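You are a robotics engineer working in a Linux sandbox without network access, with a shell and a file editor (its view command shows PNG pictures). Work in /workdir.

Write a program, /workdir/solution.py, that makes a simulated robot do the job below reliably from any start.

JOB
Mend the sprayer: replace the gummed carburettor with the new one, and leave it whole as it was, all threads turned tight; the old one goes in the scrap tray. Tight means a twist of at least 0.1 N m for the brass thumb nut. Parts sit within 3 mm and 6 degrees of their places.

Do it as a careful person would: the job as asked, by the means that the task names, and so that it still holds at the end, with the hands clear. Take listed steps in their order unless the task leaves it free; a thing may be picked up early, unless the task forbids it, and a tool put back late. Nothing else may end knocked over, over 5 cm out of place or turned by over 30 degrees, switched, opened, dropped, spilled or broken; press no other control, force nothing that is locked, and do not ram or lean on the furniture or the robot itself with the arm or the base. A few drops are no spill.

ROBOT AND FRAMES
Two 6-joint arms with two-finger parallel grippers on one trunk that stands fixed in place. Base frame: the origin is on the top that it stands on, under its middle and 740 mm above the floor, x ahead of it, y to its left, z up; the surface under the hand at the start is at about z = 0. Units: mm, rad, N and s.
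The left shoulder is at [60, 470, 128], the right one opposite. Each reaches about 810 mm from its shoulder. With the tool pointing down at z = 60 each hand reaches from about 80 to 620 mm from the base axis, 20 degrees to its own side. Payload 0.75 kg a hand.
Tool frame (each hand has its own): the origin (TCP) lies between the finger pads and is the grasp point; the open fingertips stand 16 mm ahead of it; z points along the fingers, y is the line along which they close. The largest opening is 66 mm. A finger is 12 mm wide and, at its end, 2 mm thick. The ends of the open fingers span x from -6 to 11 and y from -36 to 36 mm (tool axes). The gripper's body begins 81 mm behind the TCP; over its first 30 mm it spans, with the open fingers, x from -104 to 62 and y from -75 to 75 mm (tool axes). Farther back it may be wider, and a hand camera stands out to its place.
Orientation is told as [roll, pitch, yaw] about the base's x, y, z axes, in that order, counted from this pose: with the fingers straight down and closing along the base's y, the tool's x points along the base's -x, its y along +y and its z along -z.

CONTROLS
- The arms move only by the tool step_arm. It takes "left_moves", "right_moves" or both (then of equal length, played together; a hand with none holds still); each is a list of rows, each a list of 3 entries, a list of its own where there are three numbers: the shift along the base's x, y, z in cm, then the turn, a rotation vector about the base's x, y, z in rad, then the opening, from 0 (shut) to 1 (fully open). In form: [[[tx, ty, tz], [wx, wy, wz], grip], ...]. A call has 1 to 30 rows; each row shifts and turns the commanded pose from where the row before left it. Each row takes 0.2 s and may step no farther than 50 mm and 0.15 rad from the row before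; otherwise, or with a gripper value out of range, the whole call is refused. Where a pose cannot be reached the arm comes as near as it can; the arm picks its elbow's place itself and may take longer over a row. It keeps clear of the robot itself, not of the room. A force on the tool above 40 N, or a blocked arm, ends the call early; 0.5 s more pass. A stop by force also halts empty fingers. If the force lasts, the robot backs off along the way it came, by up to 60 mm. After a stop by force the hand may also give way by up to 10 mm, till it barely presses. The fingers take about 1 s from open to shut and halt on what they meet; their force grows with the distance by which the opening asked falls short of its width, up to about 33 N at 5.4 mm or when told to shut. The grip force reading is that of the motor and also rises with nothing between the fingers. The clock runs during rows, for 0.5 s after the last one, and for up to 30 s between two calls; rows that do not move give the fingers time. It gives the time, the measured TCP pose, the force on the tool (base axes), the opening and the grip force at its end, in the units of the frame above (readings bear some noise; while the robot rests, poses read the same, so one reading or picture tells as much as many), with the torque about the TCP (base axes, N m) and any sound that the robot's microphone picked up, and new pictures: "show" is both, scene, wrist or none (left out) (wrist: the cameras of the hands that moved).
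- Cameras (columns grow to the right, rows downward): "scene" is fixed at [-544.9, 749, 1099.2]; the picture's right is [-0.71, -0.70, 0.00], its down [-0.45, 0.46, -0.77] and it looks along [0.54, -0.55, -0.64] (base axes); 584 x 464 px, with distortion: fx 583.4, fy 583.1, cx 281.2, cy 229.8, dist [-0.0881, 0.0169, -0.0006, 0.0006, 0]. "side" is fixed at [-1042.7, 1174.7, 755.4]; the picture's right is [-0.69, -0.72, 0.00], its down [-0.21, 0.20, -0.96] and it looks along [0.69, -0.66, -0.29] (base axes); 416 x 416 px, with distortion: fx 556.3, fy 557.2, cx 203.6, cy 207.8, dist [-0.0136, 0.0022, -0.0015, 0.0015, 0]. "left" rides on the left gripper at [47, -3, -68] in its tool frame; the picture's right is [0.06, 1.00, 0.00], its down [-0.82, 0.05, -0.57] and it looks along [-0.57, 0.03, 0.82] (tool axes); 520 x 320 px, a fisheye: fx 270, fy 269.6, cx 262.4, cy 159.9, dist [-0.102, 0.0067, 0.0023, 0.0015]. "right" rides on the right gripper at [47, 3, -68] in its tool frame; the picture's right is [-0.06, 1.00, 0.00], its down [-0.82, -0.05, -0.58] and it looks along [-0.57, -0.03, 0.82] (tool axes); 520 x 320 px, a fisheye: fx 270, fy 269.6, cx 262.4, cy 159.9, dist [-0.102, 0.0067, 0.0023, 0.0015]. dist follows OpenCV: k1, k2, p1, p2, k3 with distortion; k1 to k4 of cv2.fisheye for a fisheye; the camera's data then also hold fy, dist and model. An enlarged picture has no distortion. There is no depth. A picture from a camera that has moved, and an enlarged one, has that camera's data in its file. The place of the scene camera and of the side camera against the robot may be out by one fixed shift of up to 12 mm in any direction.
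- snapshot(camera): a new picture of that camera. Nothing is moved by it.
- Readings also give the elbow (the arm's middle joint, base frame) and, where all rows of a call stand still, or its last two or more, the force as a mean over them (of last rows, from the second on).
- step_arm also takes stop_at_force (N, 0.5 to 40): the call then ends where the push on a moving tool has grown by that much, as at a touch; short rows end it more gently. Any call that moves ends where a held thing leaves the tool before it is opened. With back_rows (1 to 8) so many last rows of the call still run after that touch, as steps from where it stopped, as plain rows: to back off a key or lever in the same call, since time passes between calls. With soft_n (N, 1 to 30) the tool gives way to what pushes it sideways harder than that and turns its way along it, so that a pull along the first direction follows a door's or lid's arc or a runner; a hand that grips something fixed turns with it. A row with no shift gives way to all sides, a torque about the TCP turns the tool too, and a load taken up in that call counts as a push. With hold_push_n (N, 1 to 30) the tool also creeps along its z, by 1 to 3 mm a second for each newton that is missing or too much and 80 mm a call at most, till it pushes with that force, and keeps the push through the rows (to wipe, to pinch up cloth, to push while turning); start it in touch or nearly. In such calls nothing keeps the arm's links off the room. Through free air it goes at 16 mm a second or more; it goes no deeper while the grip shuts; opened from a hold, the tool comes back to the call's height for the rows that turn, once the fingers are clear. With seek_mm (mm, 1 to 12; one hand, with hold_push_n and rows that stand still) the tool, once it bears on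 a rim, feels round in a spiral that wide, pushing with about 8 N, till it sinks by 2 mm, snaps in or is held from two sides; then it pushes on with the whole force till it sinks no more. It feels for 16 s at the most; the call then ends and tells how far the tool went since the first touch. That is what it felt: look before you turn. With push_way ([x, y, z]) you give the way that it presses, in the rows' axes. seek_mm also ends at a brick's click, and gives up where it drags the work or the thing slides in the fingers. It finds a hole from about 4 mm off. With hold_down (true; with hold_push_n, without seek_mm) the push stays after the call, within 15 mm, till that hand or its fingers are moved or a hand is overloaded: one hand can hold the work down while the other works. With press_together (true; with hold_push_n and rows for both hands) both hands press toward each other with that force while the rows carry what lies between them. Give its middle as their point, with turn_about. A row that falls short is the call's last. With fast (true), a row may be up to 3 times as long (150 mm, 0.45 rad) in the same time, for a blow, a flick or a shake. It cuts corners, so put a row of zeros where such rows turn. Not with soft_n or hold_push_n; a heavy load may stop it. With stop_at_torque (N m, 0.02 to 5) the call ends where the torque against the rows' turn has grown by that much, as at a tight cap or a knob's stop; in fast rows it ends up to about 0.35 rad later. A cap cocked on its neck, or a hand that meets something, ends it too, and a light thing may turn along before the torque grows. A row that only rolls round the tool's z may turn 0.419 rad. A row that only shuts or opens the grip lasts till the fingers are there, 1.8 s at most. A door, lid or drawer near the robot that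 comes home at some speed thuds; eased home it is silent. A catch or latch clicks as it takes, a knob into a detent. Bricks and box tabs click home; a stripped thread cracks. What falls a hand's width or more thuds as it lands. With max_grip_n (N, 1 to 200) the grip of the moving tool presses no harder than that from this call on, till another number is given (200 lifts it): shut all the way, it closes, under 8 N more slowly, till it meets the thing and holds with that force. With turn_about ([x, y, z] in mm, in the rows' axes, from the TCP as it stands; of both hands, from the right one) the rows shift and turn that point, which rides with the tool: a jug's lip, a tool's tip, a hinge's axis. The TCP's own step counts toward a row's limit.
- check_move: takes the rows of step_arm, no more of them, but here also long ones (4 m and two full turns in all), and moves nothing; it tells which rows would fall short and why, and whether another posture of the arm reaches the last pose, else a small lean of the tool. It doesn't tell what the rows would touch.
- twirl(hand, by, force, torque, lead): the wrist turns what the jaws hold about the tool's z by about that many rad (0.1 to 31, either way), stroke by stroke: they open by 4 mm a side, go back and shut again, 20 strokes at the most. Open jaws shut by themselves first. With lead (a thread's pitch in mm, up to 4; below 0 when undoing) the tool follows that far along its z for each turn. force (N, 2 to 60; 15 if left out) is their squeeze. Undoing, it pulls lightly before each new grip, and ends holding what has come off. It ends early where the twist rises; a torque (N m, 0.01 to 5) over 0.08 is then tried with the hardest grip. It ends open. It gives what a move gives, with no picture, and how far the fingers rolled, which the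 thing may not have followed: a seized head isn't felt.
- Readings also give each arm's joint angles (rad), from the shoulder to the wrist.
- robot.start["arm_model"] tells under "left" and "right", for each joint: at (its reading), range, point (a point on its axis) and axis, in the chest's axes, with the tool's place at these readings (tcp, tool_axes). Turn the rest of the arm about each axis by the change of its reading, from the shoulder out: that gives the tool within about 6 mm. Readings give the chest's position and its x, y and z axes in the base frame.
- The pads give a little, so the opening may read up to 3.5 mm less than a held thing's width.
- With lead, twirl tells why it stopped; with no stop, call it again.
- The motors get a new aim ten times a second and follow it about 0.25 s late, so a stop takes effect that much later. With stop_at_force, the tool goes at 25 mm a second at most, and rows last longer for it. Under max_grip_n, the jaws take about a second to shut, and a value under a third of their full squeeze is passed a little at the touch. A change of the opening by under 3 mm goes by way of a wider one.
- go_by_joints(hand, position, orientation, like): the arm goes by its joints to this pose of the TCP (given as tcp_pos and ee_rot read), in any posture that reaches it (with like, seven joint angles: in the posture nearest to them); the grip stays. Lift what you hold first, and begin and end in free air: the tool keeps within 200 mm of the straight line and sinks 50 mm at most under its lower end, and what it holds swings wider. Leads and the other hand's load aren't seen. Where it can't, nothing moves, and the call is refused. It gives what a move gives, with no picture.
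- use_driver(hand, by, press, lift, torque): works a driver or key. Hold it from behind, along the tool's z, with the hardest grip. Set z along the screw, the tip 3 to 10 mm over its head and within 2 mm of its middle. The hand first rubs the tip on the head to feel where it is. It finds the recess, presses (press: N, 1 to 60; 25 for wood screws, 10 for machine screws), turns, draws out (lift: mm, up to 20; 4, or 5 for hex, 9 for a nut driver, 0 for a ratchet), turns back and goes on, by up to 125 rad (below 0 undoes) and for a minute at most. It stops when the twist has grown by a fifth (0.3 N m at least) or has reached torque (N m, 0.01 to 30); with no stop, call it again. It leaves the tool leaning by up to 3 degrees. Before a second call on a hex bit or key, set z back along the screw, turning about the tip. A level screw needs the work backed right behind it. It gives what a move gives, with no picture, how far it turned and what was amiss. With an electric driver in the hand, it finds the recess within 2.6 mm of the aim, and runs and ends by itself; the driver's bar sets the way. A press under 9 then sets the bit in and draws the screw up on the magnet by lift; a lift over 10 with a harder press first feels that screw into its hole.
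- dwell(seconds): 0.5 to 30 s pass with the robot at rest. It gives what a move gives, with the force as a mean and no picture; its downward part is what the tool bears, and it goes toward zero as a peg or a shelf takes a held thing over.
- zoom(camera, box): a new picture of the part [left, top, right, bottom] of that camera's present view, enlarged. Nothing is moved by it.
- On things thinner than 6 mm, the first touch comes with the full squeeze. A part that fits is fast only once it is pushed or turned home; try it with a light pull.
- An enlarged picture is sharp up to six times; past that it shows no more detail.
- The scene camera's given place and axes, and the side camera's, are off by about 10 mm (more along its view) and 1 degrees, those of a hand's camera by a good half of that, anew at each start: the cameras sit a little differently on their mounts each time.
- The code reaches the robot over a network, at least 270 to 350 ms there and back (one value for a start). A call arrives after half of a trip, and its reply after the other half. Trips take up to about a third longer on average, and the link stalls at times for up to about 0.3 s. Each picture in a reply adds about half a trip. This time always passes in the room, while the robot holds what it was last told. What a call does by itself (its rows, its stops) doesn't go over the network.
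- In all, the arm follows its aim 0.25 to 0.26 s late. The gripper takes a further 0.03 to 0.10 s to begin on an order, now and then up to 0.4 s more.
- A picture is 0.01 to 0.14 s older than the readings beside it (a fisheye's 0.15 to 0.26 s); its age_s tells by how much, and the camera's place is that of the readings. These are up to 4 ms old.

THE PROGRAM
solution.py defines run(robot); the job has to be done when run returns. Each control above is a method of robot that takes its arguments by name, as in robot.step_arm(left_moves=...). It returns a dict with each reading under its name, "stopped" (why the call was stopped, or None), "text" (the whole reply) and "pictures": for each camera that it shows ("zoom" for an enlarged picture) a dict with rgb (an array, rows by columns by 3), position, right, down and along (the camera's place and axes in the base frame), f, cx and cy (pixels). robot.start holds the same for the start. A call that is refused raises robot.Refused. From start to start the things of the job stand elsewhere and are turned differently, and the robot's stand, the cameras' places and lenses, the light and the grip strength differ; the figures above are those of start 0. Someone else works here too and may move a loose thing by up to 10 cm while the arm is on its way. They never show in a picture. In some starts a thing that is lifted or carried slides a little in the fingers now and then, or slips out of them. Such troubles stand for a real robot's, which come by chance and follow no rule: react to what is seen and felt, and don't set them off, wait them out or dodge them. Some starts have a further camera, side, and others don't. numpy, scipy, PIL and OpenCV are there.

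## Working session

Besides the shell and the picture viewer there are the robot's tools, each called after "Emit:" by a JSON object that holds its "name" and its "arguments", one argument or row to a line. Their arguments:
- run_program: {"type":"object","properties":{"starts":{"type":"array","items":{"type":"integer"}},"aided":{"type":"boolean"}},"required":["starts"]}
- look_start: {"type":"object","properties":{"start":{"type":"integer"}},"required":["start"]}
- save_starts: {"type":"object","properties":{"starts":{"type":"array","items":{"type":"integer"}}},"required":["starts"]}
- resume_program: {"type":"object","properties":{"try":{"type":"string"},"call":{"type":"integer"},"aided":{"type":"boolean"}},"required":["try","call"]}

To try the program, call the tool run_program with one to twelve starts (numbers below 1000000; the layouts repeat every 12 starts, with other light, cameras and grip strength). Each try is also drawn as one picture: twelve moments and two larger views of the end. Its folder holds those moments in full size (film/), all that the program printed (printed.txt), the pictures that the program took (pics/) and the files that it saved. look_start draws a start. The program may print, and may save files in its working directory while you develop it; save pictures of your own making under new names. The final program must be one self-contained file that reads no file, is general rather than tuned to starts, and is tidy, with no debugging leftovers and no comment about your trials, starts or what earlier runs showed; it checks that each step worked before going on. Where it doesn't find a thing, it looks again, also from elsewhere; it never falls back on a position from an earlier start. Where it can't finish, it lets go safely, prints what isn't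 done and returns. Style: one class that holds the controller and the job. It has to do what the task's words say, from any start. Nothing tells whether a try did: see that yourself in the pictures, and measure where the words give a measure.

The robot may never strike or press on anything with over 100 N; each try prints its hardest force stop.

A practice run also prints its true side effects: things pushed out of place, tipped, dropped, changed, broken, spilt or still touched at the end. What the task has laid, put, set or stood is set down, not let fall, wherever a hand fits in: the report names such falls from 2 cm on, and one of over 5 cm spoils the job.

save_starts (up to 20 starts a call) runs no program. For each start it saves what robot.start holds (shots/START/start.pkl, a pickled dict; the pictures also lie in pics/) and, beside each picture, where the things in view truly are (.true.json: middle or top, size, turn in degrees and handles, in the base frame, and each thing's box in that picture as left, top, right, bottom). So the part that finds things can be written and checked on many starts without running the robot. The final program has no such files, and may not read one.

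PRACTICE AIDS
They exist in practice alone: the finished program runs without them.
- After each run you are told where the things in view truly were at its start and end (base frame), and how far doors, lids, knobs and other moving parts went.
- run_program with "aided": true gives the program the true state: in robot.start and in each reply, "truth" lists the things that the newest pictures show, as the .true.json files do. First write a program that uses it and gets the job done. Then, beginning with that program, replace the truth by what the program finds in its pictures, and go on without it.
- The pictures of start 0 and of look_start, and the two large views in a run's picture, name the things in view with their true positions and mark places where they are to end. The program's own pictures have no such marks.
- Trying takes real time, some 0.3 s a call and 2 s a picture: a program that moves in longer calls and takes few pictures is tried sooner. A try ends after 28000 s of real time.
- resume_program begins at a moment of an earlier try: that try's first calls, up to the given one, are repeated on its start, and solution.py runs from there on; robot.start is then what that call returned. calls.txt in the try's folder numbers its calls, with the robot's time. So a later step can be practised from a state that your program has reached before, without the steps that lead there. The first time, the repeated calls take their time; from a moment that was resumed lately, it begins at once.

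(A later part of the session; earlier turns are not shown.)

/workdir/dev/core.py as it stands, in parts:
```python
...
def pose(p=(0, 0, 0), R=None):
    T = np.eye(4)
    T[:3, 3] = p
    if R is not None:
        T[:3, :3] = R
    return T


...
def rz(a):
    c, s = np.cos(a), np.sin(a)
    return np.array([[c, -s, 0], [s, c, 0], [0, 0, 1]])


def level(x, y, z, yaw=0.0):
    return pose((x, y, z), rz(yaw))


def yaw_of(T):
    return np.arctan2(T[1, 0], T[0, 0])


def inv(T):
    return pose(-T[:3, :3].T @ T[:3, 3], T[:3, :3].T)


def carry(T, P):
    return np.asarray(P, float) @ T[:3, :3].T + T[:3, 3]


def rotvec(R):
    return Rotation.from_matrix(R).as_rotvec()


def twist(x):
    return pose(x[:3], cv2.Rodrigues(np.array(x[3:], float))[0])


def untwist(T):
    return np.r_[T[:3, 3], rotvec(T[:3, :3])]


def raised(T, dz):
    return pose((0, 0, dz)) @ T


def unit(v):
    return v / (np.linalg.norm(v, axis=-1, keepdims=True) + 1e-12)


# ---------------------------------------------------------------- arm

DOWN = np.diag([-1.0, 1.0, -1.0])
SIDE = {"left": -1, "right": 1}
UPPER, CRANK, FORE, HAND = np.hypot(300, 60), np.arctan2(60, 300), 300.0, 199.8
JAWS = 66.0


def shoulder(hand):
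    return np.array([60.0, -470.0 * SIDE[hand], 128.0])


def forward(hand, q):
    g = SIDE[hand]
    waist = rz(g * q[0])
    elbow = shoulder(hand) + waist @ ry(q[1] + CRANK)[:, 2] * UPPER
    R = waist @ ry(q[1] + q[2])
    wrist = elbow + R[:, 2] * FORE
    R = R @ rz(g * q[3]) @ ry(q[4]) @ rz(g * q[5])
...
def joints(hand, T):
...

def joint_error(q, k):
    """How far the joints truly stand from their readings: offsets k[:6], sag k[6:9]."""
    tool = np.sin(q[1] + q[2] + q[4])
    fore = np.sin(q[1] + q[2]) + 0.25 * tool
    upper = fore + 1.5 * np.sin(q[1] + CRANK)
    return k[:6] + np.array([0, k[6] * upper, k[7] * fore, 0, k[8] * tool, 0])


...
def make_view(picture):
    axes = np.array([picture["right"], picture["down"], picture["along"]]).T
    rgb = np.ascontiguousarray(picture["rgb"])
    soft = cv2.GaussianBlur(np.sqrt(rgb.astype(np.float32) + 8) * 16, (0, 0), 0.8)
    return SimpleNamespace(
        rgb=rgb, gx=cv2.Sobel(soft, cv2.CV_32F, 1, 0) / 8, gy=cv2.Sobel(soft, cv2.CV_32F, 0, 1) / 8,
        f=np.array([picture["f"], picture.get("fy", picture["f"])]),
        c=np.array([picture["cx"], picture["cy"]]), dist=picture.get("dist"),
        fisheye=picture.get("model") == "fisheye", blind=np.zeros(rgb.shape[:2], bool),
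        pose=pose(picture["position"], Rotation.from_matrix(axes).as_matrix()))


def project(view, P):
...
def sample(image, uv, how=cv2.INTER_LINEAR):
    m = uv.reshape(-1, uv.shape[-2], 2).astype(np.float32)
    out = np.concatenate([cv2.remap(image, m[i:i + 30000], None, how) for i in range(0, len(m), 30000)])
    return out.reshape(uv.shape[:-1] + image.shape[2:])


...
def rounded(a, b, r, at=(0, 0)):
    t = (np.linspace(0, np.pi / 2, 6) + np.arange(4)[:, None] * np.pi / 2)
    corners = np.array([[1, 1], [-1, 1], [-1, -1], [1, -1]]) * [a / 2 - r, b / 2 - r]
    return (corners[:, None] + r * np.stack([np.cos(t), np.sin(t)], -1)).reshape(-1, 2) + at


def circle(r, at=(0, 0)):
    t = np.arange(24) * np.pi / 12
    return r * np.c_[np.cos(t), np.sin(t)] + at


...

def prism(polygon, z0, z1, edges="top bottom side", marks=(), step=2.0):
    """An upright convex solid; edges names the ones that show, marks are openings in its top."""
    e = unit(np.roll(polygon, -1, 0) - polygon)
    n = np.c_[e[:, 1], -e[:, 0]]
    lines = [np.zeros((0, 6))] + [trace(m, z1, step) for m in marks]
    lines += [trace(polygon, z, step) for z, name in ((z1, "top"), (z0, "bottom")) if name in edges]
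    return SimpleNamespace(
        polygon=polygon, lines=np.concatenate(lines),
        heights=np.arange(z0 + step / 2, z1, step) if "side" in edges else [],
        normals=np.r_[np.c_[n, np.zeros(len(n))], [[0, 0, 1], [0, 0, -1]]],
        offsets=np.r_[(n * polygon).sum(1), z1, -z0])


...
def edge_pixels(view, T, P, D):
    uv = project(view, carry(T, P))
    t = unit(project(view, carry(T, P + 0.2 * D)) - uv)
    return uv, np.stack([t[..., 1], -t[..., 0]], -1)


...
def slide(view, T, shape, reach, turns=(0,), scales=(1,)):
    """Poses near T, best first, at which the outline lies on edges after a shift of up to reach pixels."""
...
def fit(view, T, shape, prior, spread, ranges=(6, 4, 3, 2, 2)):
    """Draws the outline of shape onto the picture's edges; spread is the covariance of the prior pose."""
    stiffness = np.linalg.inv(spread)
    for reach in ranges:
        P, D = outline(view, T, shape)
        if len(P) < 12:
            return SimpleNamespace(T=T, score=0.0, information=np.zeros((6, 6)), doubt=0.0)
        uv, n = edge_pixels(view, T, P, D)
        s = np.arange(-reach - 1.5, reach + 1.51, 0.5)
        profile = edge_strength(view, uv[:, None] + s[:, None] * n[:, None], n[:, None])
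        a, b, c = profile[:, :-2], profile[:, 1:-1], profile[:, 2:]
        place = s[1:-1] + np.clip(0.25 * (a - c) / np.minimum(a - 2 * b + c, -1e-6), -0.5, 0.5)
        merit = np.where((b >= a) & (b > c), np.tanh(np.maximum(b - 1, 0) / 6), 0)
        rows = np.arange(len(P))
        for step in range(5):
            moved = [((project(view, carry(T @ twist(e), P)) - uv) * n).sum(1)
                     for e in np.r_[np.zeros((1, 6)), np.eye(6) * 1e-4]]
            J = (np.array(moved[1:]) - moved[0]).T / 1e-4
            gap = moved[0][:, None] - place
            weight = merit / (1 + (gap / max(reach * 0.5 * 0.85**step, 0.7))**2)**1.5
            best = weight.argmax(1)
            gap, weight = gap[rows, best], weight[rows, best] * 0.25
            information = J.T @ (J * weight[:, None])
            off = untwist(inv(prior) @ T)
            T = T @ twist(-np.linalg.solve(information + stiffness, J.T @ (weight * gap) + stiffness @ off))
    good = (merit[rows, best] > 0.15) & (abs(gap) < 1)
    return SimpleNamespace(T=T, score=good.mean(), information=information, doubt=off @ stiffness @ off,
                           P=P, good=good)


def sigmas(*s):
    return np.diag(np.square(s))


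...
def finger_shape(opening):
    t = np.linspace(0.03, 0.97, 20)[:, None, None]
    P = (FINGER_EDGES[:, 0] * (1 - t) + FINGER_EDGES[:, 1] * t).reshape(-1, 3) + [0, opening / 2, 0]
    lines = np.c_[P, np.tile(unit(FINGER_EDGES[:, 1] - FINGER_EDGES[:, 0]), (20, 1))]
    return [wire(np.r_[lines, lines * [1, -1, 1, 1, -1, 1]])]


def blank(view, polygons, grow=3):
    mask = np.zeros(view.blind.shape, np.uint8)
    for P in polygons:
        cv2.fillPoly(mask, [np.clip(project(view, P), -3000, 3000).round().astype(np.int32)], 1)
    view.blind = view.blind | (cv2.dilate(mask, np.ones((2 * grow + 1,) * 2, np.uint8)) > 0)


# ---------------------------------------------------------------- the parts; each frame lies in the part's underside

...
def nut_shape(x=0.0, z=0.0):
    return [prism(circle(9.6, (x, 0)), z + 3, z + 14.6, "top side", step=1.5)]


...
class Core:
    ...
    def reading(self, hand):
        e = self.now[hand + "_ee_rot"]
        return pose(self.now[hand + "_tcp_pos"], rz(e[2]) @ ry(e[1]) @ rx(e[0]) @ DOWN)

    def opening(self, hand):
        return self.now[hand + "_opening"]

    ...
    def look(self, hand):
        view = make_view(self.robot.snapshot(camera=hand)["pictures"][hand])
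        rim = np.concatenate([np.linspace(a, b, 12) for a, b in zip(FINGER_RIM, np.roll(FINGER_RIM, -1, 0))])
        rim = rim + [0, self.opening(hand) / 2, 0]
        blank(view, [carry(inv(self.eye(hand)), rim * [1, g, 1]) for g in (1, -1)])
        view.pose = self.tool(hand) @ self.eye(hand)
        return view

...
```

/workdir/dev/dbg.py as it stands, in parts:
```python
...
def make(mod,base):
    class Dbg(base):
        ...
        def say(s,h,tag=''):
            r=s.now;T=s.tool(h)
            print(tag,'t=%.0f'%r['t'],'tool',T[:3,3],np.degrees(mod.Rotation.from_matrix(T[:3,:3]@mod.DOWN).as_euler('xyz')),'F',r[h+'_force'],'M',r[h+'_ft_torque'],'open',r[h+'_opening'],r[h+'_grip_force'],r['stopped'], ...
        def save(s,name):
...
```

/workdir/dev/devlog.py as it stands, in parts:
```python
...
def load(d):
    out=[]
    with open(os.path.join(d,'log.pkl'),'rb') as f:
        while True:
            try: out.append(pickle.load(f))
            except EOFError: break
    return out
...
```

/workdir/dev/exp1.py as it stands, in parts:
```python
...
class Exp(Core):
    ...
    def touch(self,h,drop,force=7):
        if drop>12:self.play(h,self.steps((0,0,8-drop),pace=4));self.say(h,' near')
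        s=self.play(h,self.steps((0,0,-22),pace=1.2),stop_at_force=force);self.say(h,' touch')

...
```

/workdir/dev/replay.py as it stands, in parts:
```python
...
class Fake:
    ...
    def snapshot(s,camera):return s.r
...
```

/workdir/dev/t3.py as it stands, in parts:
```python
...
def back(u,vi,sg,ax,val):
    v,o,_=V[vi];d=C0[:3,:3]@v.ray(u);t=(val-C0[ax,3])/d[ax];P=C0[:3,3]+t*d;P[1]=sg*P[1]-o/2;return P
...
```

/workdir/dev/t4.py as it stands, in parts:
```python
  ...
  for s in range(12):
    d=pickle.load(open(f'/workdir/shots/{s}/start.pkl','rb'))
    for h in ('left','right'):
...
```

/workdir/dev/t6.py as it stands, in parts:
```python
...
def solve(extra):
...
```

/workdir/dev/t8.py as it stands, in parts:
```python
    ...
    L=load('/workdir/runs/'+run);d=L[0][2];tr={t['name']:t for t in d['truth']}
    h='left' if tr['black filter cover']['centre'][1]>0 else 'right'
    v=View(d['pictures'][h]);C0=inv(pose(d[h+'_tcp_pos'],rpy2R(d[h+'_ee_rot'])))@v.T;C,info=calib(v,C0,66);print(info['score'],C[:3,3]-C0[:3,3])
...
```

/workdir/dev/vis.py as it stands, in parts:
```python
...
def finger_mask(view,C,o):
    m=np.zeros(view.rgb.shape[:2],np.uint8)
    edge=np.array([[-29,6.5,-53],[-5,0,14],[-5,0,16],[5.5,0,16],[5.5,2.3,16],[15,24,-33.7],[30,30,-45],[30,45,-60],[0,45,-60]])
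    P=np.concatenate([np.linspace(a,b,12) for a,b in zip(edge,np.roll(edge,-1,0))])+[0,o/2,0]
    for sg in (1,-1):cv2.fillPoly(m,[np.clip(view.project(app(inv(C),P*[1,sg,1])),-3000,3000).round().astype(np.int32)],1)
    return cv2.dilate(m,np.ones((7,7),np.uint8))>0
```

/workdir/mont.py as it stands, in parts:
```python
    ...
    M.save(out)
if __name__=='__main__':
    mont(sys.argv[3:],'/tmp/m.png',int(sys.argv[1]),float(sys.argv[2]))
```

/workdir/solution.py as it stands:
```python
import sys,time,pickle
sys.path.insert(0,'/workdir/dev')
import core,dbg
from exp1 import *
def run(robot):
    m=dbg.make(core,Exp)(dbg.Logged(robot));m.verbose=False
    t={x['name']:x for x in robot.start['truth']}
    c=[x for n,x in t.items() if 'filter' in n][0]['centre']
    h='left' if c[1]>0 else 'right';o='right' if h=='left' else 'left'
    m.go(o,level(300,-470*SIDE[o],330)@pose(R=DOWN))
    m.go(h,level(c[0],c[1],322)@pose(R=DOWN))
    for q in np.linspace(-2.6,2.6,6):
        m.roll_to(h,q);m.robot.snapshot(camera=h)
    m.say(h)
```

View /tmp/m.png

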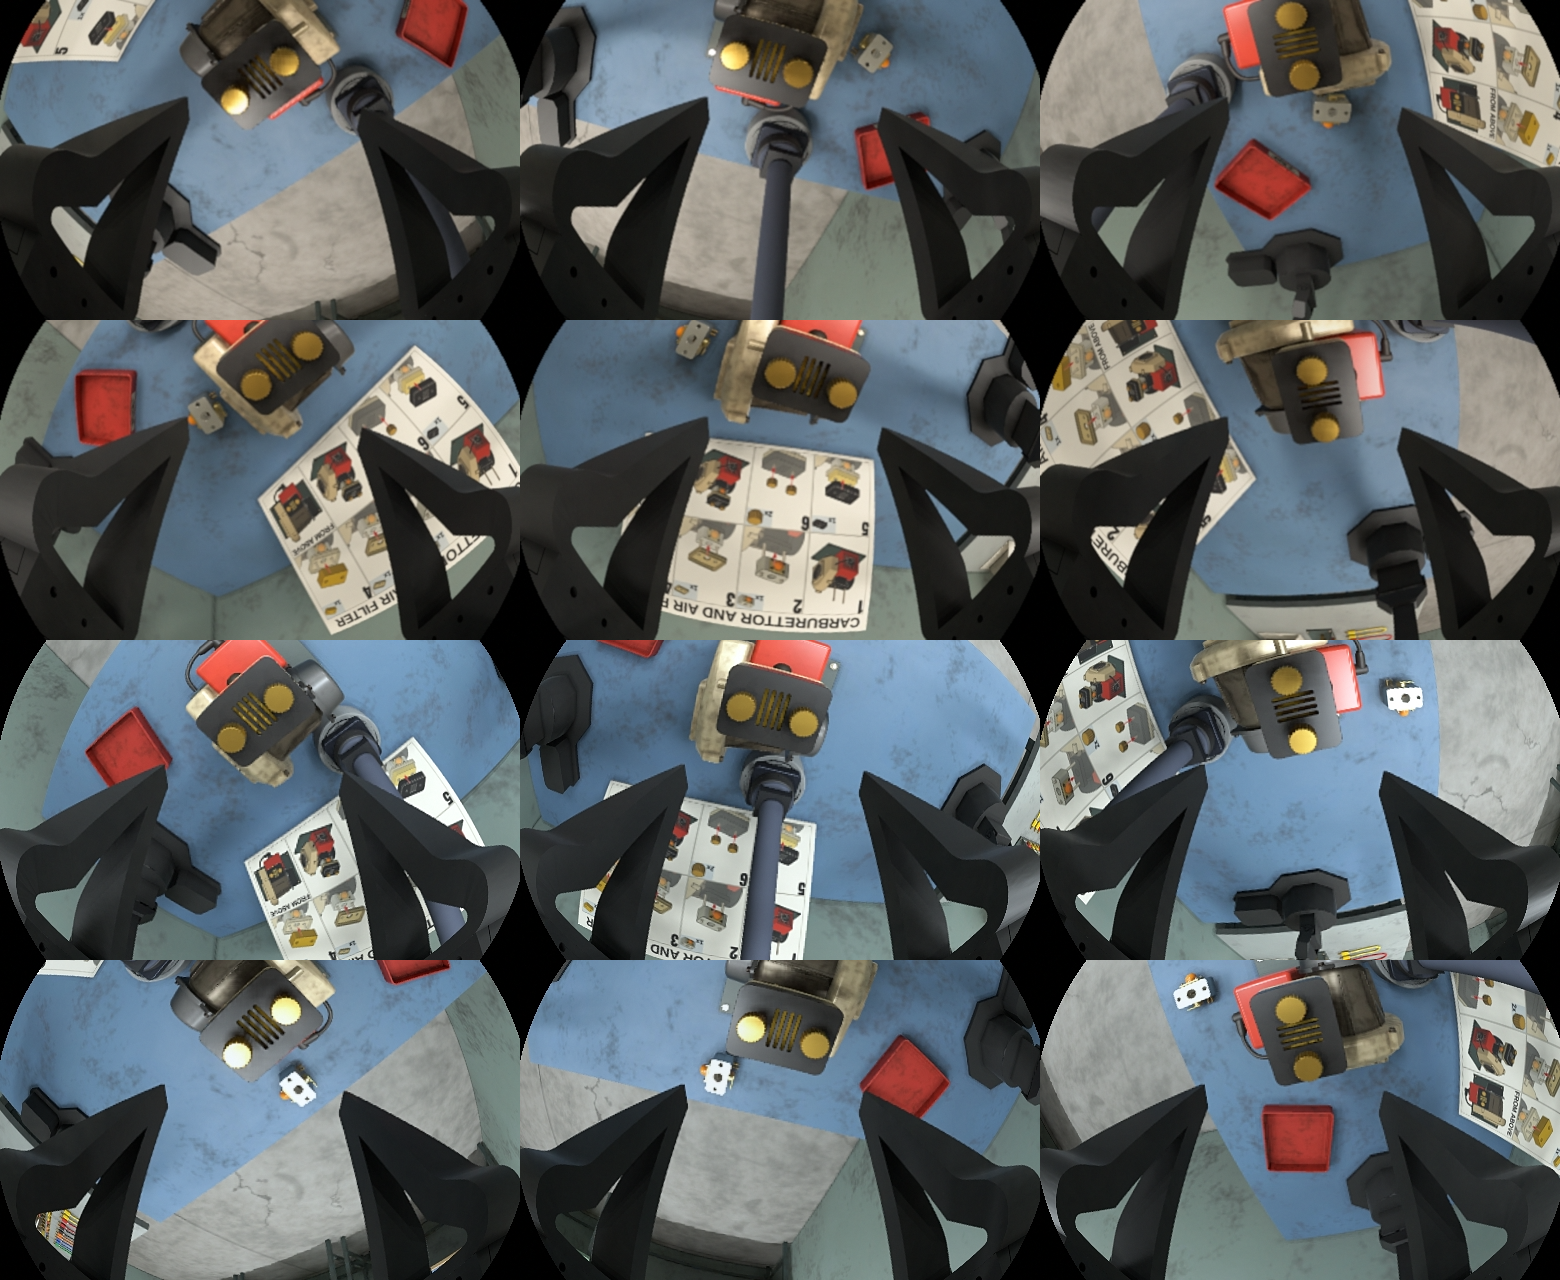

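```bash
cd /workdir
python3 - <<'E'
src=open('/workdir/dev/core.py').read()
a=src.index('# ---------------------------------------------------------------- the parts; each frame')
open('/workdir/dev/p0.py','w').write(src[:a])
E
cat > dev/p1.py <<'E'
# ---------------------------------------------------------------- finding things by their colours

def ramp(x, low, high):
    return np.clip((x - low) / (high - low), 0, 1) * 2 - 1


def colours(view, bench):
    """How well each pixel matches each colour, from -1 to 1; bench is the tint of the bench in this camera."""
    red, blue, light = np.moveaxis(view.tone, 2, 0)
    other = ramp(np.linalg.norm(view.tone[..., :2] - bench, axis=2), 0.15, 0.3)
    plain = light[(other < 0) & ~view.blind]
    light = light - np.median(plain if len(plain) > 500 else light)
    detail = cv2.GaussianBlur(abs(light - cv2.GaussianBlur(light, (0, 0), 3)), (0, 0), 4)
    return {"other": other, "red": ramp(red + np.minimum(blue, 0), 0.25, 0.55), "dark": ramp(-light, 0.1, 0.5),
            "brass": np.minimum(ramp(-blue, 0.25, 0.55), ramp(red + blue, 0.4, 0.1)),
            "print": np.minimum(ramp(cv2.dilate(light, np.ones((9, 9))), 0.2, 0.45), ramp(detail, 0.02, 0.06))}


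def ground(centre, radius, cell):
    s = np.arange(-int(radius / cell), int(radius / cell) + 1) * cell
    return np.stack(np.meshgrid(s, s), -1) + centre


def lookup(view, xy, z):
    """The pixels of the points xy at the height z, and whether the view shows them."""
    P = carry(inv(view.pose), np.concatenate([xy, np.full(xy.shape[:-1] + (1,), z)], -1))
    uv = project(view, P)
    return uv, (sample(np.float32(~view.blind), uv) > 0.99) & (P[..., 2] > 0.45 * np.linalg.norm(P, axis=-1))


def plan(views, colour, xy, z):
    """One colour at the points xy of the level z, as the views show it; 0 where none does."""
    total, count = 0, 0
    for view in views:
        uv, seen = lookup(view, xy, z)
        total, count = total + seen * sample(view.colours[colour], uv), count + seen
    return np.float32(total / np.maximum(count, 1))


def search(views, pattern, centre, radius, cell, turns):
    """The best level pose of a pattern within radius of centre, and its score (1 at best).

    A pattern's layers are: colour, height, polygon, width of a rim that lacks the colour, weight.
    """
    size = max(np.linalg.norm(polygon, axis=1).max() + rim for _, _, polygon, rim, _ in pattern)
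    xy = ground(centre, radius + size, cell)
    half = int(size / cell) + 1
    plans = [plan(views, colour, xy, z) for colour, z, *_ in pattern]
    outside = np.linalg.norm(xy - centre, axis=2) > radius
    found = []
    for turn in turns:
        score = 0
        for layer, (_, _, polygon, rim, weight) in zip(plans, pattern):
            mask = np.zeros((2 * half + 1,) * 2, np.uint8)
            corners = polygon @ rz(turn)[:2, :2].T / cell + half
            cv2.fillPoly(mask, [np.int32(corners * 16)], 1, shift=4)
            kernel = mask / mask.sum()
            if rim:
                around = (cv2.distanceTransform(1 - mask, cv2.DIST_L2, 5) <= rim / cell) & (mask == 0)
                kernel = (kernel - around / around.sum()) / 2
            score = score + weight * cv2.filter2D(layer, -1, kernel)
        score[outside] = -9
        found.append((score.max(), *xy.reshape(-1, 2)[score.argmax()], turn))
    score, x, y, turn = max(found)
    return level(x, y, 0, turn), score / sum(abs(layer[4]) for layer in pattern)


def patch(x0, x1, y0, y1):
    return np.array([[x0, y0], [x1, y0], [x1, y1], [x0, y1]], float)


def angles(n, span=2 * np.pi):
    return np.arange(n) * span / n
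E
python3 - <<'E'
s=open('/workdir/dev/p0.py').read()
s=s.replace('''    return SimpleNamespace(
        rgb=rgb, gx=''','''    r, g, b = np.moveaxis(np.log(cv2.GaussianBlur(rgb.astype(np.float32), (0, 0), 0.8) + 10), 2, 0)
    return SimpleNamespace(
        tone=np.dstack([r - g, b - g, (r + g + b) / 3]),
        rgb=rgb, gx=''')
open('/workdir/dev/p0.py','w').write(s)
E
cat > dev/t10.py <<'E'
import sys,pickle,json,time
exec(open('/workdir/dev/p0.py').read());exec(open('/workdir/dev/p1.py').read())
np.set_printoptions(precision=2,suppress=True,linewidth=200)
def bench_of(views):
    xy=ground((120,0),400,8)[:,32:68]
    t=np.concatenate([sample(v.tone,uv)[seen] for v in views for uv,seen in [lookup(v,xy,0)]])
    H,a,b=np.histogram2d(t[:,0],t[:,1],60,[[-1.2,1.2]]*2)
    i,j=np.unravel_index(cv2.GaussianBlur(H,(0,0),1).argmax(),H.shape)
    return np.array([a[i],b[j]])+.02
ENGINE=[("brass",212,circle(9,(x,0)),0,.5) for x in(-22,22)]+[("dark",195,patch(-36,36,-26,26),0,1),("red",80,patch(-40,30,-62,-20),0,1.5),("dark",80,patch(-70,30,10,85),0,1),
  ("other",70,patch(-70,63,-60,100),0,1),("red",80,patch(-70,63,20,110),0,-.7)]
def truth(s):
    t={}
    for c in('scene','side','left','right'):
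        try:
            for x in json.load(open(f'/workdir/shots/{s}/pics/000_{c}.true.json'))['things']:t[x['name']]=x
        except FileNotFoundError:pass
    return t
if __name__=='__main__':
  for s in range(48):
    st=pickle.load(open(f'/workdir/shots/{s}/start.pkl','rb'));t=truth(s)
    c=t['black filter cover'];V=[]
    for cam in('scene','side'):
        v=make_view(st['pictures'][cam]);v.b=bench_of([v]);v.colours=colours(v,v.b);V.append(v)
    out=[];t0=time.time()
    for vs in([V[0]],[V[1]],V):
        T,sc=search(vs,ENGINE,np.array([200,0.]),450,6,angles(24))
        out.append('%.2f %4.0f %4.0f %4.0f'%(sc,*(T[:2,3]-c['centre'][:2]),(np.degrees(yaw_of(T))-c['yaw']+180)%360-180))
    print(s,V[0].b,V[1].b,' | '.join(out),'%.1f'%(time.time()-t0))
E
python3 dev/t10.py
```

```text
0 [-0.22  0.18] [-0.26  0.22] 0.74   -5   30    0 | 0.69    1   -6    0 | 0.60   -5   30    0 4.0
1 [-0.22  0.14] [-0.18  0.14] 0.80   13    0    0 | 0.74   43    0   45 | 0.67   25   -6    0 3.9
2 [-0.14  0.06] [-0.18  0.1 ] 0.64  -29    0    0 | 0.84    1  -36    0 | 0.45    1    0    0 4.1
3 [-0.26  0.18] [-0.18  0.14] 0.79    9    8    0 | 0.84  -27    2   45 | 0.57    3    2   30 3.8
4 [-0.22  0.18] [-0.26  0.18] 0.74   13   10    0 | 0.74   13  -14   45 | 0.64    7    4    0 4.0
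5 [-0.02  0.06] [-0.18  0.14] 0.72  -11   -8    0 | 0.80   25    4   45 | 0.61    1   -2    0 4.2
6 [-0.18  0.14] [-0.18  0.14] 0.78  -21    8    0 | 0.77   -9   20    0 | 0.66  -15    8    0 4.2
7 [-0.18  0.14] [-0.26  0.18] 0.78   19   10    0 | 0.84   -5   -8    0 | 0.63   13   10    0 4.2
8 [-0.3   0.26] [-0.18  0.18] 0.76   19  -30    0 | 0.62   31  -18    0 | 0.58   25  -24    0 4.1
9 [-0.22  0.18] [-0.18  0.14] 0.82  -15   -4    0 | 0.82   27  -22    0 | 0.60    9  -34   60 4.4
10 [-0.22  0.18] [-0.18  0.14] 0.77  -11  -30    0 | 0.72   31  -12   45 | 0.47   13  -24    0 4.3
11 [-0.18  0.14] [-0.02  0.02] 0.81    7   -2    0 | 0.49   31  -44   30 | 0.46   19   -2    0 4.4
12 [-0.18  0.1 ] [-0.18  0.1 ] 0.75    1  -30    0 | 0.73   13  -12    0 | 0.58    1  -24    0 4.5
13 [-0.18  0.14] [-0.18  0.14] 0.72   -5   -6    0 | 0.68    1   -6    0 | 0.70    1   -6    0 4.2
14 [-0.18  0.14] [-0.22  0.14] 0.76   19   18    0 | 0.80   -5   30    0 | 0.61    7   12    0 4.3
15 [-0.26  0.14] [-0.18  0.18] 0.79   21    8    0 | 0.84  -45   50    0 | 0.51   63  308  -30 4.0
16 [-0.18  0.14] [-0.1   0.14] 0.71   31   16    0 | 0.85   61  -32   45 | 0.55   31   10    0 4.5
17 [-0.18  0.1 ] [-0.18  0.1 ] 0.75  -11   22    0 | 0.72  -23   22   45 | 0.60  -17   16    0 4.2
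18 [-0.3   0.18] [-0.26  0.22] 0.78   -3    8    0 | 0.79  -27   -4   45 | 0.67   -9    2    0 5.0
19 [-0.22  0.18] [-0.26  0.18] 0.73   19   10    0 | 0.62  -47  -44  -90 | 0.53   19   10    0 4.2
20 [-0.22  0.14] [-0.22  0.14] 0.76   43    0    0 | 0.68   55  -30    0 | 0.56   43    0    0 4.5
21 [-0.18  0.14] [-0.18  0.1 ] 0.76   33  -10    0 | 0.81   -3   38   15 | 0.51   33  -10    0 4.9
22 [-0.14  0.06] [-0.14  0.1 ] 0.81    7  -42    0 | 0.90   37   -6   45 | 0.60   19  -12    0 4.2
23 [-0.1   0.06] [-0.14  0.18] 0.74  -17    4    0 | 0.80   19  -38    0 | 0.52  -11    4    0 4.0
24 [-0.22  0.14] [-0.22  0.14] 0.82   31  -30    0 | 0.58   25   18   45 | 0.61   31  -30    0 4.0
25 [-0.18  0.14] [-0.18  0.14] 0.73   13   -6    0 | 0.80   43  -66    0 | 0.60   13   -6    0 4.3
26 [-0.18  0.14] [-0.14  0.14] 0.73  -17  -30    0 | 0.67   19   12    0 | 0.48   -5  -36  -30 4.0
27 [-0.22  0.14] [-0.26  0.18] 0.78  -33   -4    0 | 0.79  -15   38    0 | 0.63  -27   -4    0 4.3
28 [-0.1   0.06] [-0.22  0.1 ] 0.22   -5 -128   45 | 0.77    7   -8    0 | 0.35    7   -8    0 4.4
29 [-0.18  0.14] [-0.18  0.14] 0.76   19   -2    0 | 0.81   13    4   30 | 0.74   13   -8    0 4.1
30 [-0.22  0.14] [-0.22  0.14] 0.82   -9  -34    0 | 0.80  -27   38   15 | 0.61  -15   14    0 4.4
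31 [-0.1  0.1] [-0.14  0.14] 0.75    7   10    0 | 0.88   -5   -8    0 | 0.74   -5    4    0 3.9
32 [-0.22  0.14] [-0.22  0.14] 0.81   25  -36    0 | 0.69   55  -12   45 | 0.54   37  -36    0 4.0
33 [-0.18  0.14] [-0.18  0.14] 0.78   -3  -16    0 | 0.67  -33   -4   45 | 0.58   -9  -16    0 4.1
34 [-0.18  0.14] [-0.18  0.1 ] 0.80    1    0    0 | 0.77    1  -30    0 | 0.70    1    0    0 4.1
35 [-0.22  0.18] [-0.18  0.14] 0.64   -5    4    0 | 0.82    7   28    0 | 0.67    1   10    0 4.2
36 [-0.22  0.14] [-0.22  0.18] 0.80   31    0    0 | 0.72   31  -24    0 | 0.64   31  -12    0 4.4
37 [-0.22  0.14] [-0.14  0.1 ] 0.78   19  -18    0 | 0.69    1    0    0 | 0.68   19  -18    0 4.1
38 [-0.18  0.14] [-0.26  0.18] 0.47   55    6    0 | 0.78   -5  -36    0 | 0.35   -5  -24    0 4.2
39 [-0.14  0.1 ] [-0.22  0.14] 0.85  -57   50   45 | 0.85   -9  -16    0 | 0.63   -9    8    0 4.3
40 [-0.18  0.1 ] [-0.18  0.1 ] 0.77  -11   22    0 | 0.76   13   -8    0 | 0.55   -5   22    0 4.2
41 [-0.14  0.1 ] [-0.18  0.14] 0.81   -5    4    0 | 0.70   -5   -2    0 | 0.75   -5   -2    0 4.0
42 [-0.22  0.14] [-0.22  0.14] 0.80  -27    2    0 | 0.82  -75   80   45 | 0.54  -27    2    0 4.6
43 [-0.18  0.14] [-0.26  0.18] 0.73   19   -8    0 | 0.50    7   70   45 | 0.48   25   -8  -15 4.3
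44 [-0.22  0.14] [-0.22  0.14] 0.74  -23    0    0 | 0.74   37   -6   45 | 0.43    1   12   60 4.3
45 [-0.22  0.14] [-0.18  0.14] 0.80    3    2    0 | 0.73    9   32    0 | 0.72    9    2    0 4.3
46 [-0.18  0.1 ] [-0.22  0.14] 0.78    7  -18    0 | 0.78   25   -6  -30 | 0.64   13   -6    0 4.3
47 [-0.22  0.22] [-0.22  0.18] 0.65  -11   16    0 | 0.82    1  -56    0 | 0.55   -5   10    0 4.2
```

```bash
cd /workdir && python3 - <<'E'
s=open('dev/p0.py').read()
s='"""Mends the sprayer: swaps its gummed carburettor for the new one and puts filter and nuts back."""\n'+s
s=s.replace('''SIDE = {"left": -1, "right": 1}
''','''SIDE = {"left": -1, "right": 1}
OTHER = {"left": "right", "right": "left"}
''')
s=s.replace('''JAWS = 66.0
''','''JAWS = 66.0
LEAST = np.array([-3.0, -1.75, 0.3, -2.0, 0.3, -2.95])
MOST = np.array([3.0, 1.2, 3.0, 2.0, 2.15, 2.95])
# Per arm: joint offsets, sag, and the shift and turn of the hand's camera.
ARM_SPREAD = np.r_[[0.025, 0.02, 0.02, 0.04, 0.03, 0.04], [0.008, 0.012, 0.008], [0.4, 0.3, 0.7], [0.005] * 3]
''')
s=s.replace('''def joint_error(q, k):''','''def downward(x, y, z, yaw=0.0):
    return pose((x, y, z), rz(yaw) @ DOWN)


def heading(T):
    return np.arctan2(-T[1, 0], -T[0, 0])


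def joint_error(q, k):''')
s=s.replace('''def unit(v):
    return v / (np.linalg.norm(v, axis=-1, keepdims=True) + 1e-12)
''','''def unit(v):
    return v / (np.linalg.norm(v, axis=-1, keepdims=True) + 1e-12)


def wrap(a):
    return (a + np.pi) % (2 * np.pi) - np.pi


def apart(A, B):
    return np.linalg.norm(A[:2, 3] - B[:2, 3])


def steps(d, w=(0, 0, 0), pace=25.0):
    """A shift d and a turn w, cut into rows of at most pace."""
    d, w = np.asarray(d, float), np.asarray(w, float)
    n = int(max(np.ceil(np.linalg.norm(d) / pace), np.ceil(np.linalg.norm(w) / 0.145), 1))
    return [(d / n, w / n)] * n


def between(A, B):
    return B[:3, 3] - A[:3, 3], rotvec(B[:3, :3] @ A[:3, :3].T)
''')
s=s.replace('''doubt=off @ stiffness @ off,
                           P=P, good=good)''','''doubt=off @ stiffness @ off)''')
s=s.replace('''def blank(view, polygons, grow=3):
    mask = np.zeros(view.blind.shape, np.uint8)
    for P in polygons:
        cv2.fillPoly(mask, [np.clip(project(view, P), -3000, 3000).round().astype(np.int32)], 1)
    view.blind = view.blind | (cv2.dilate(mask, np.ones((2 * grow + 1,) * 2, np.uint8)) > 0)
''','''def finger_mask(view, eye, opening):
    mask = np.zeros(view.blind.shape, np.uint8)
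    rim = np.linspace(FINGER_RIM, np.roll(FINGER_RIM, -1, 0), 12, axis=1).reshape(-1, 3) + [0, opening / 2, 0]
    for g in (1, -1):
        cv2.fillPoly(mask, [np.int32(project(view, carry(inv(eye), rim * [1, g, 1])).round())], 1)
    return cv2.dilate(mask, np.ones((7, 7))) > 0
''')
open('dev/p0.py','w').write(s)
E
cat > dev/p2.py <<'E'


# ---------------------------------------------------------------- room to move

def box(x0, x1, y0, y1, z0, z1, margin=0.0, frame=np.eye(4)):
    low, high = np.array([x0, y0, z0], float), np.array([x1, y1, z1], float)
    return SimpleNamespace(T=frame @ pose((low + high) / 2), half=(high - low) / 2, margin=margin)


def placed(T, boxes):
    return [SimpleNamespace(T=T @ b.T, half=b.half, margin=b.margin) for b in boxes]


def skin(b, n=3):
    s = np.linspace(-1, 1, n)
    return carry(b.T, np.stack(np.meshgrid(s, s, s), -1).reshape(-1, 3) * (b.half + b.margin))


def distance(boxes, P):
    """How far each of the points P lies from the nearest box."""
    T = np.array([b.T for b in boxes])
    d = abs((P - T[:, None, :3, 3]) @ T[:, :3, :3]) - np.array([b.half for b in boxes])[:, None]
    d = np.linalg.norm(np.maximum(d, 0), axis=2) + np.minimum(d.max(2), 0)
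    return (d - np.array([b.margin for b in boxes])[:, None]).min(0)


def covered(view, boxes):
    """The pixels that the boxes cover."""
    mask = np.zeros(view.blind.shape, np.uint8)
    for b in boxes:
        P = carry(inv(view.pose), skin(b, 7))
        P = P[P[:, 2] > 0.3 * np.linalg.norm(P, axis=1)]
        if len(P):
            cv2.fillConvexPoly(mask, cv2.convexHull(np.int32(project(view, P))), 1)
    return mask > 0


# Balls (x, y, z, radius) that fill a finger, from its gripping face, and the rest of the hand.
FINGER = np.array([[3.5, 1, 12, 5], [3, 3, 0, 8], [2, 6, -15, 12], [0, 10, -35, 18], [0, 8, -60, 24]])
PALM = np.array([[0, y, -88, 28] for y in (-52, -26, 0, 26, 52)]
                + [[51, 0, -83, 16], [-82, 0, -121, 33], [0, 0, -130, 36], [0, 0, -175, 36]])


def arm_balls(hand, T, opening, q):
    finger = FINGER + [0, opening / 2, 0, 0]
    balls = np.r_[finger, finger * [1, -1, 1, 1], PALM]
    elbow = shoulder(hand) + rz(SIDE[hand] * q[0]) @ ry(q[1] + CRANK)[:, 2] * UPPER
    forearm = np.linspace(carry(T, (0, 0, -HAND)), elbow, 12)
    return np.r_[carry(T, balls[:, :3]), forearm], np.r_[balls[:, 3], [30] * 12]


ROBOT = [box(-38, 38, -38, 38, 0, 32, 10), box(-15, 15, -15, 15, 0, 70, 20),
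         box(0, 0, 0, 0, 0, 510, 24, pose((0, 0, 75), ry(-0.319)))]
ROBOT += [box(0, 120, y - 60, y + 60, 0, top, margin) for y in (-470, 470) for top, margin in ((0, 45), (150, 18))]


# ---------------------------------------------------------------- the things; each frame lies in the thing's underside

STUD = 22.0
CARB_Z, FILTER_Z, NUT_Z, STUD_TIP = 142.0, 172.0, 204.0, 213.0
PITCH, THREAD = 1.0, 6.0


def holes(r):
    return [circle(r, (x, 0)) for x in (-STUD, STUD)]


def nut_shape(z=0.0, x=0.0):
    return [prism(circle(9.6, (x, 0)), z + 3, z + 14.6, "top side", step=1.5)]


def filter_shape(z=0.0, x=0.0):
    slots = [rounded(3, 30, 1.45, (x + dx, 0)) for dx in (-8.1, -2.7, 2.7, 8.1)]
    return [prism(rounded(76, 56, 7.5), z + 12, z + 32, marks=slots + holes(3.35)),
            prism(rounded(76, 56, 7.5), z, z + 12, "bottom side")]


def carb_shape(z=0.0, x=0.0):
    return [prism(rounded(57, 31.9, 5.8), z, z + 30, marks=holes(3.35) + [circle(7.5)], step=1.5),
            prism(rounded(31, 4, 0.1, (x, -18)), z + 2, z + 28, ""),
            prism(circle(8.5, (x, -25)), z + 7, z + 23, "")]


def flange_shape(z):
    return [prism(rounded(60, 36, 7), z - 8, z, "top", marks=[circle(7.5)], step=1.5)]


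def stud_shape(z, length):
    return [prism(hole, z, z + length - 1.2, "top side", step=1.2) for hole in holes(2.5)]


ENGINE = [box(*sides, 0, top) for *sides, top in (
    (-88, 94, -51, 92, 10), (33, 63, -46, 122, 143), (63, 76, 0, 80, 118), (-75, 35, -5, 92, 122),
    (-44, 34, -66, 0, 106), (-12, 62, -88, -45, 85))]
ENGINE_FAR = [("brass", 212, hole, 0, 0.5) for hole in holes(9)] + [
    ("dark", 195, patch(-36, 36, -26, 26), 0, 1), ("dark", 80, patch(-70, 30, 10, 85), 0, 1),
    ("red", 80, patch(-40, 30, -62, -20), 0, 1.5), ("red", 80, patch(-70, 63, 20, 110), 0, -0.7),
    ("other", 70, patch(-70, 63, -60, 100), 0, 1)]
ENGINE_TOP = [("brass", 217, hole, 6, 1) for hole in holes(9.5)] + [("other", 204, patch(-38, 38, -28, 28), 0, 0.5)]
COWL = [("red", 106, patch(-40, 30, -62, -30), 0, 1)]


def make_nut(x):
    return SimpleNamespace(
        name="thumb nut", at="engine", seat=level(x, 0, NUT_Z), shape=nut_shape, turns=[0.0], height=15,
        boxes=[box(-3, 3, -3, 3, 7, 8, 7)], pattern=[("brass", 14, circle(9.5), 8, 1), ("other", 10, circle(11), 10, 1)],
        width=18.3, jaws=40, grasps=[downward(0, 0, 20, a) @ pose((-1, 0, 0)) for a in angles(12)])


def make_filter():
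    return SimpleNamespace(
        name="air filter", at="engine", seat=level(0, 0, FILTER_Z), shape=filter_shape, turns=angles(18, np.pi), height=32,
        boxes=[box(-33, 33, -23, 23, 5, 27, 5)],
        pattern=[("other", 28, patch(-38, 38, -28, 28), 14, 1), ("brass", 28, patch(-10, 10, -15, 15), 10, 0.3)],
        width=55.4, jaws=JAWS, grasps=[downward(0, 0, 20, a) @ pose((-3, 0, 0)) for a in (0, np.pi)])


def make_carb(name, at, bulb):
    return SimpleNamespace(
        name=name, at=at, seat=level(0, 0, CARB_Z), shape=carb_shape, turns=angles(36), height=30,
        boxes=[box(-24, 24, -14, 19, 5, 25, 5), box(-2, 2, -26, -20, 13, 17, 7)],
        pattern=[("other", 26, patch(-28, 28, -18, 19), 16, 1), (bulb, 18, circle(6.5, (0, -27)), 0, 0.4)],
        width=56.3, jaws=JAWS,
        grasps=[downward(0, 0, 16, a) @ pose(R=ry(lean)) @ pose((-3, 0, -16))
                for lean in (0, 0.2, -0.2, 0.4, -0.4) for a in (np.pi / 2, -np.pi / 2)])


def make_tray():
    return SimpleNamespace(
        name="scrap tray", at="lost", turns=angles(24, np.pi), height=24,
        pattern=[("red", 20, patch(-70, 70, -60, 60), 16, 1)],
        boxes=[box(x - 2, x + 2, -60, 60, 0, 24) for x in (-68, 68)] + [box(-70, 70, y - 2, y + 2, 0, 24) for y in (-58, 58)])


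def make_leaflet():
    strips = [("print", z, patch(-210, 210, z / 2 - 112, z / 2 - 82), 0, 1) for z in (30, 100, 170, 235)]
    ends = [("print", z, patch(x - 20, x + 20, z / 2 - 130, z / 2 - 64), 0, -0.3) for z in (60, 200) for x in (-240, 240)]
    return SimpleNamespace(
        name="leaflet", at="lost", turns=angles(60),
        pattern=strips + ends + [("other", 0, patch(-210, 210, -122, -100), 0, -1)],
        boxes=[box(-210, 210, 0, 0, 0, 297, 12, pose((0, -96, 0), rx(-0.466))),
               box(-210, 210, 0, 0, 0, 271, 12, pose((0, 96, 0), rx(0.219)))])
E
cat > dev/p3.py <<'E'


ROOM = 18.0
HOVER = 100.0
STROKE = 5.6
TIGHT = 0.17


class Mechanic:
    """Drives both arms through the job.

    The arms' readings are off by millimetres and degrees, so each picture of a known shape also updates a belief
    about those errors and about the engine's place; all poses here are true poses under that belief.
    A thing is at the "engine", on the "bench" (T in the base frame), in a hand (T in the tool's frame),
    in the "tray", or "lost" (T is where it was last).
    """

    def __init__(self, robot):
        self.robot = robot
        self.now = robot.start
        self.grip = {hand: 1.0 for hand in SIDE}
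        self.told = {hand: DOWN for hand in SIDE}
        self.mount, self.tints = {}, {}
        self.belief = np.zeros(33)
        self.spread = sigmas(*ARM_SPREAD, *ARM_SPREAD, 0, 0, 0)
        self.main = None
        self.overview, self.taken = [], []
        self.nuts = [make_nut(-STUD), make_nut(STUD)]
        self.filter = make_filter()
        self.old = make_carb("gummed carburettor", "engine", "other")
        self.new = make_carb("new carburettor", "lost", "orange")
        self.tray, self.leaflet = make_tray(), make_leaflet()
        self.parts = [self.old, self.new, self.filter, *self.nuts]
        self.things = self.parts + [self.tray, self.leaflet]

    # ------------------------------------------------------------ the job

    def jobs(self):
        first, second = self.nuts
        return [("find the sprayer", self.survey),
                ("take off the first nut", self.park, first), ("take off the second nut", self.park, second),
                ("take off the air filter", self.park, self.filter),
                ("put the gummed carburettor in the scrap tray", self.scrap, self.old),
                ("fit the new carburettor", self.slide_on, self.new), ("refit the air filter", self.slide_on, self.filter),
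                ("tighten the first nut", self.screw_on, first), ("tighten the second nut", self.screw_on, second)]

    def work(self):
        jobs = self.jobs()
        while jobs and self.persist(*jobs[0]):
            jobs.pop(0)
        for hand in SIDE:
            self.persist(f"clear the {hand} hand", self.clear, hand)
        print("Not done: " + "; ".join(job[0] for job in jobs) if jobs else "The sprayer is mended.")

    def persist(self, what, step, *things):
        for attempt in range(6):
            try:
                if attempt:
                    self.recover()
                step(*things)
                return True
            except (RuntimeError, self.robot.Refused) as trouble:
                print(f"Trying to {what}: {trouble}")
        return False

    def recover(self):
        """Lets go of what is still on the engine, and lifts the hands clear."""
        for hand in SIDE:
            part = self.load(hand)
            if part and abs(self.opening(hand) - part.width) > 5:
                self.lose(part)
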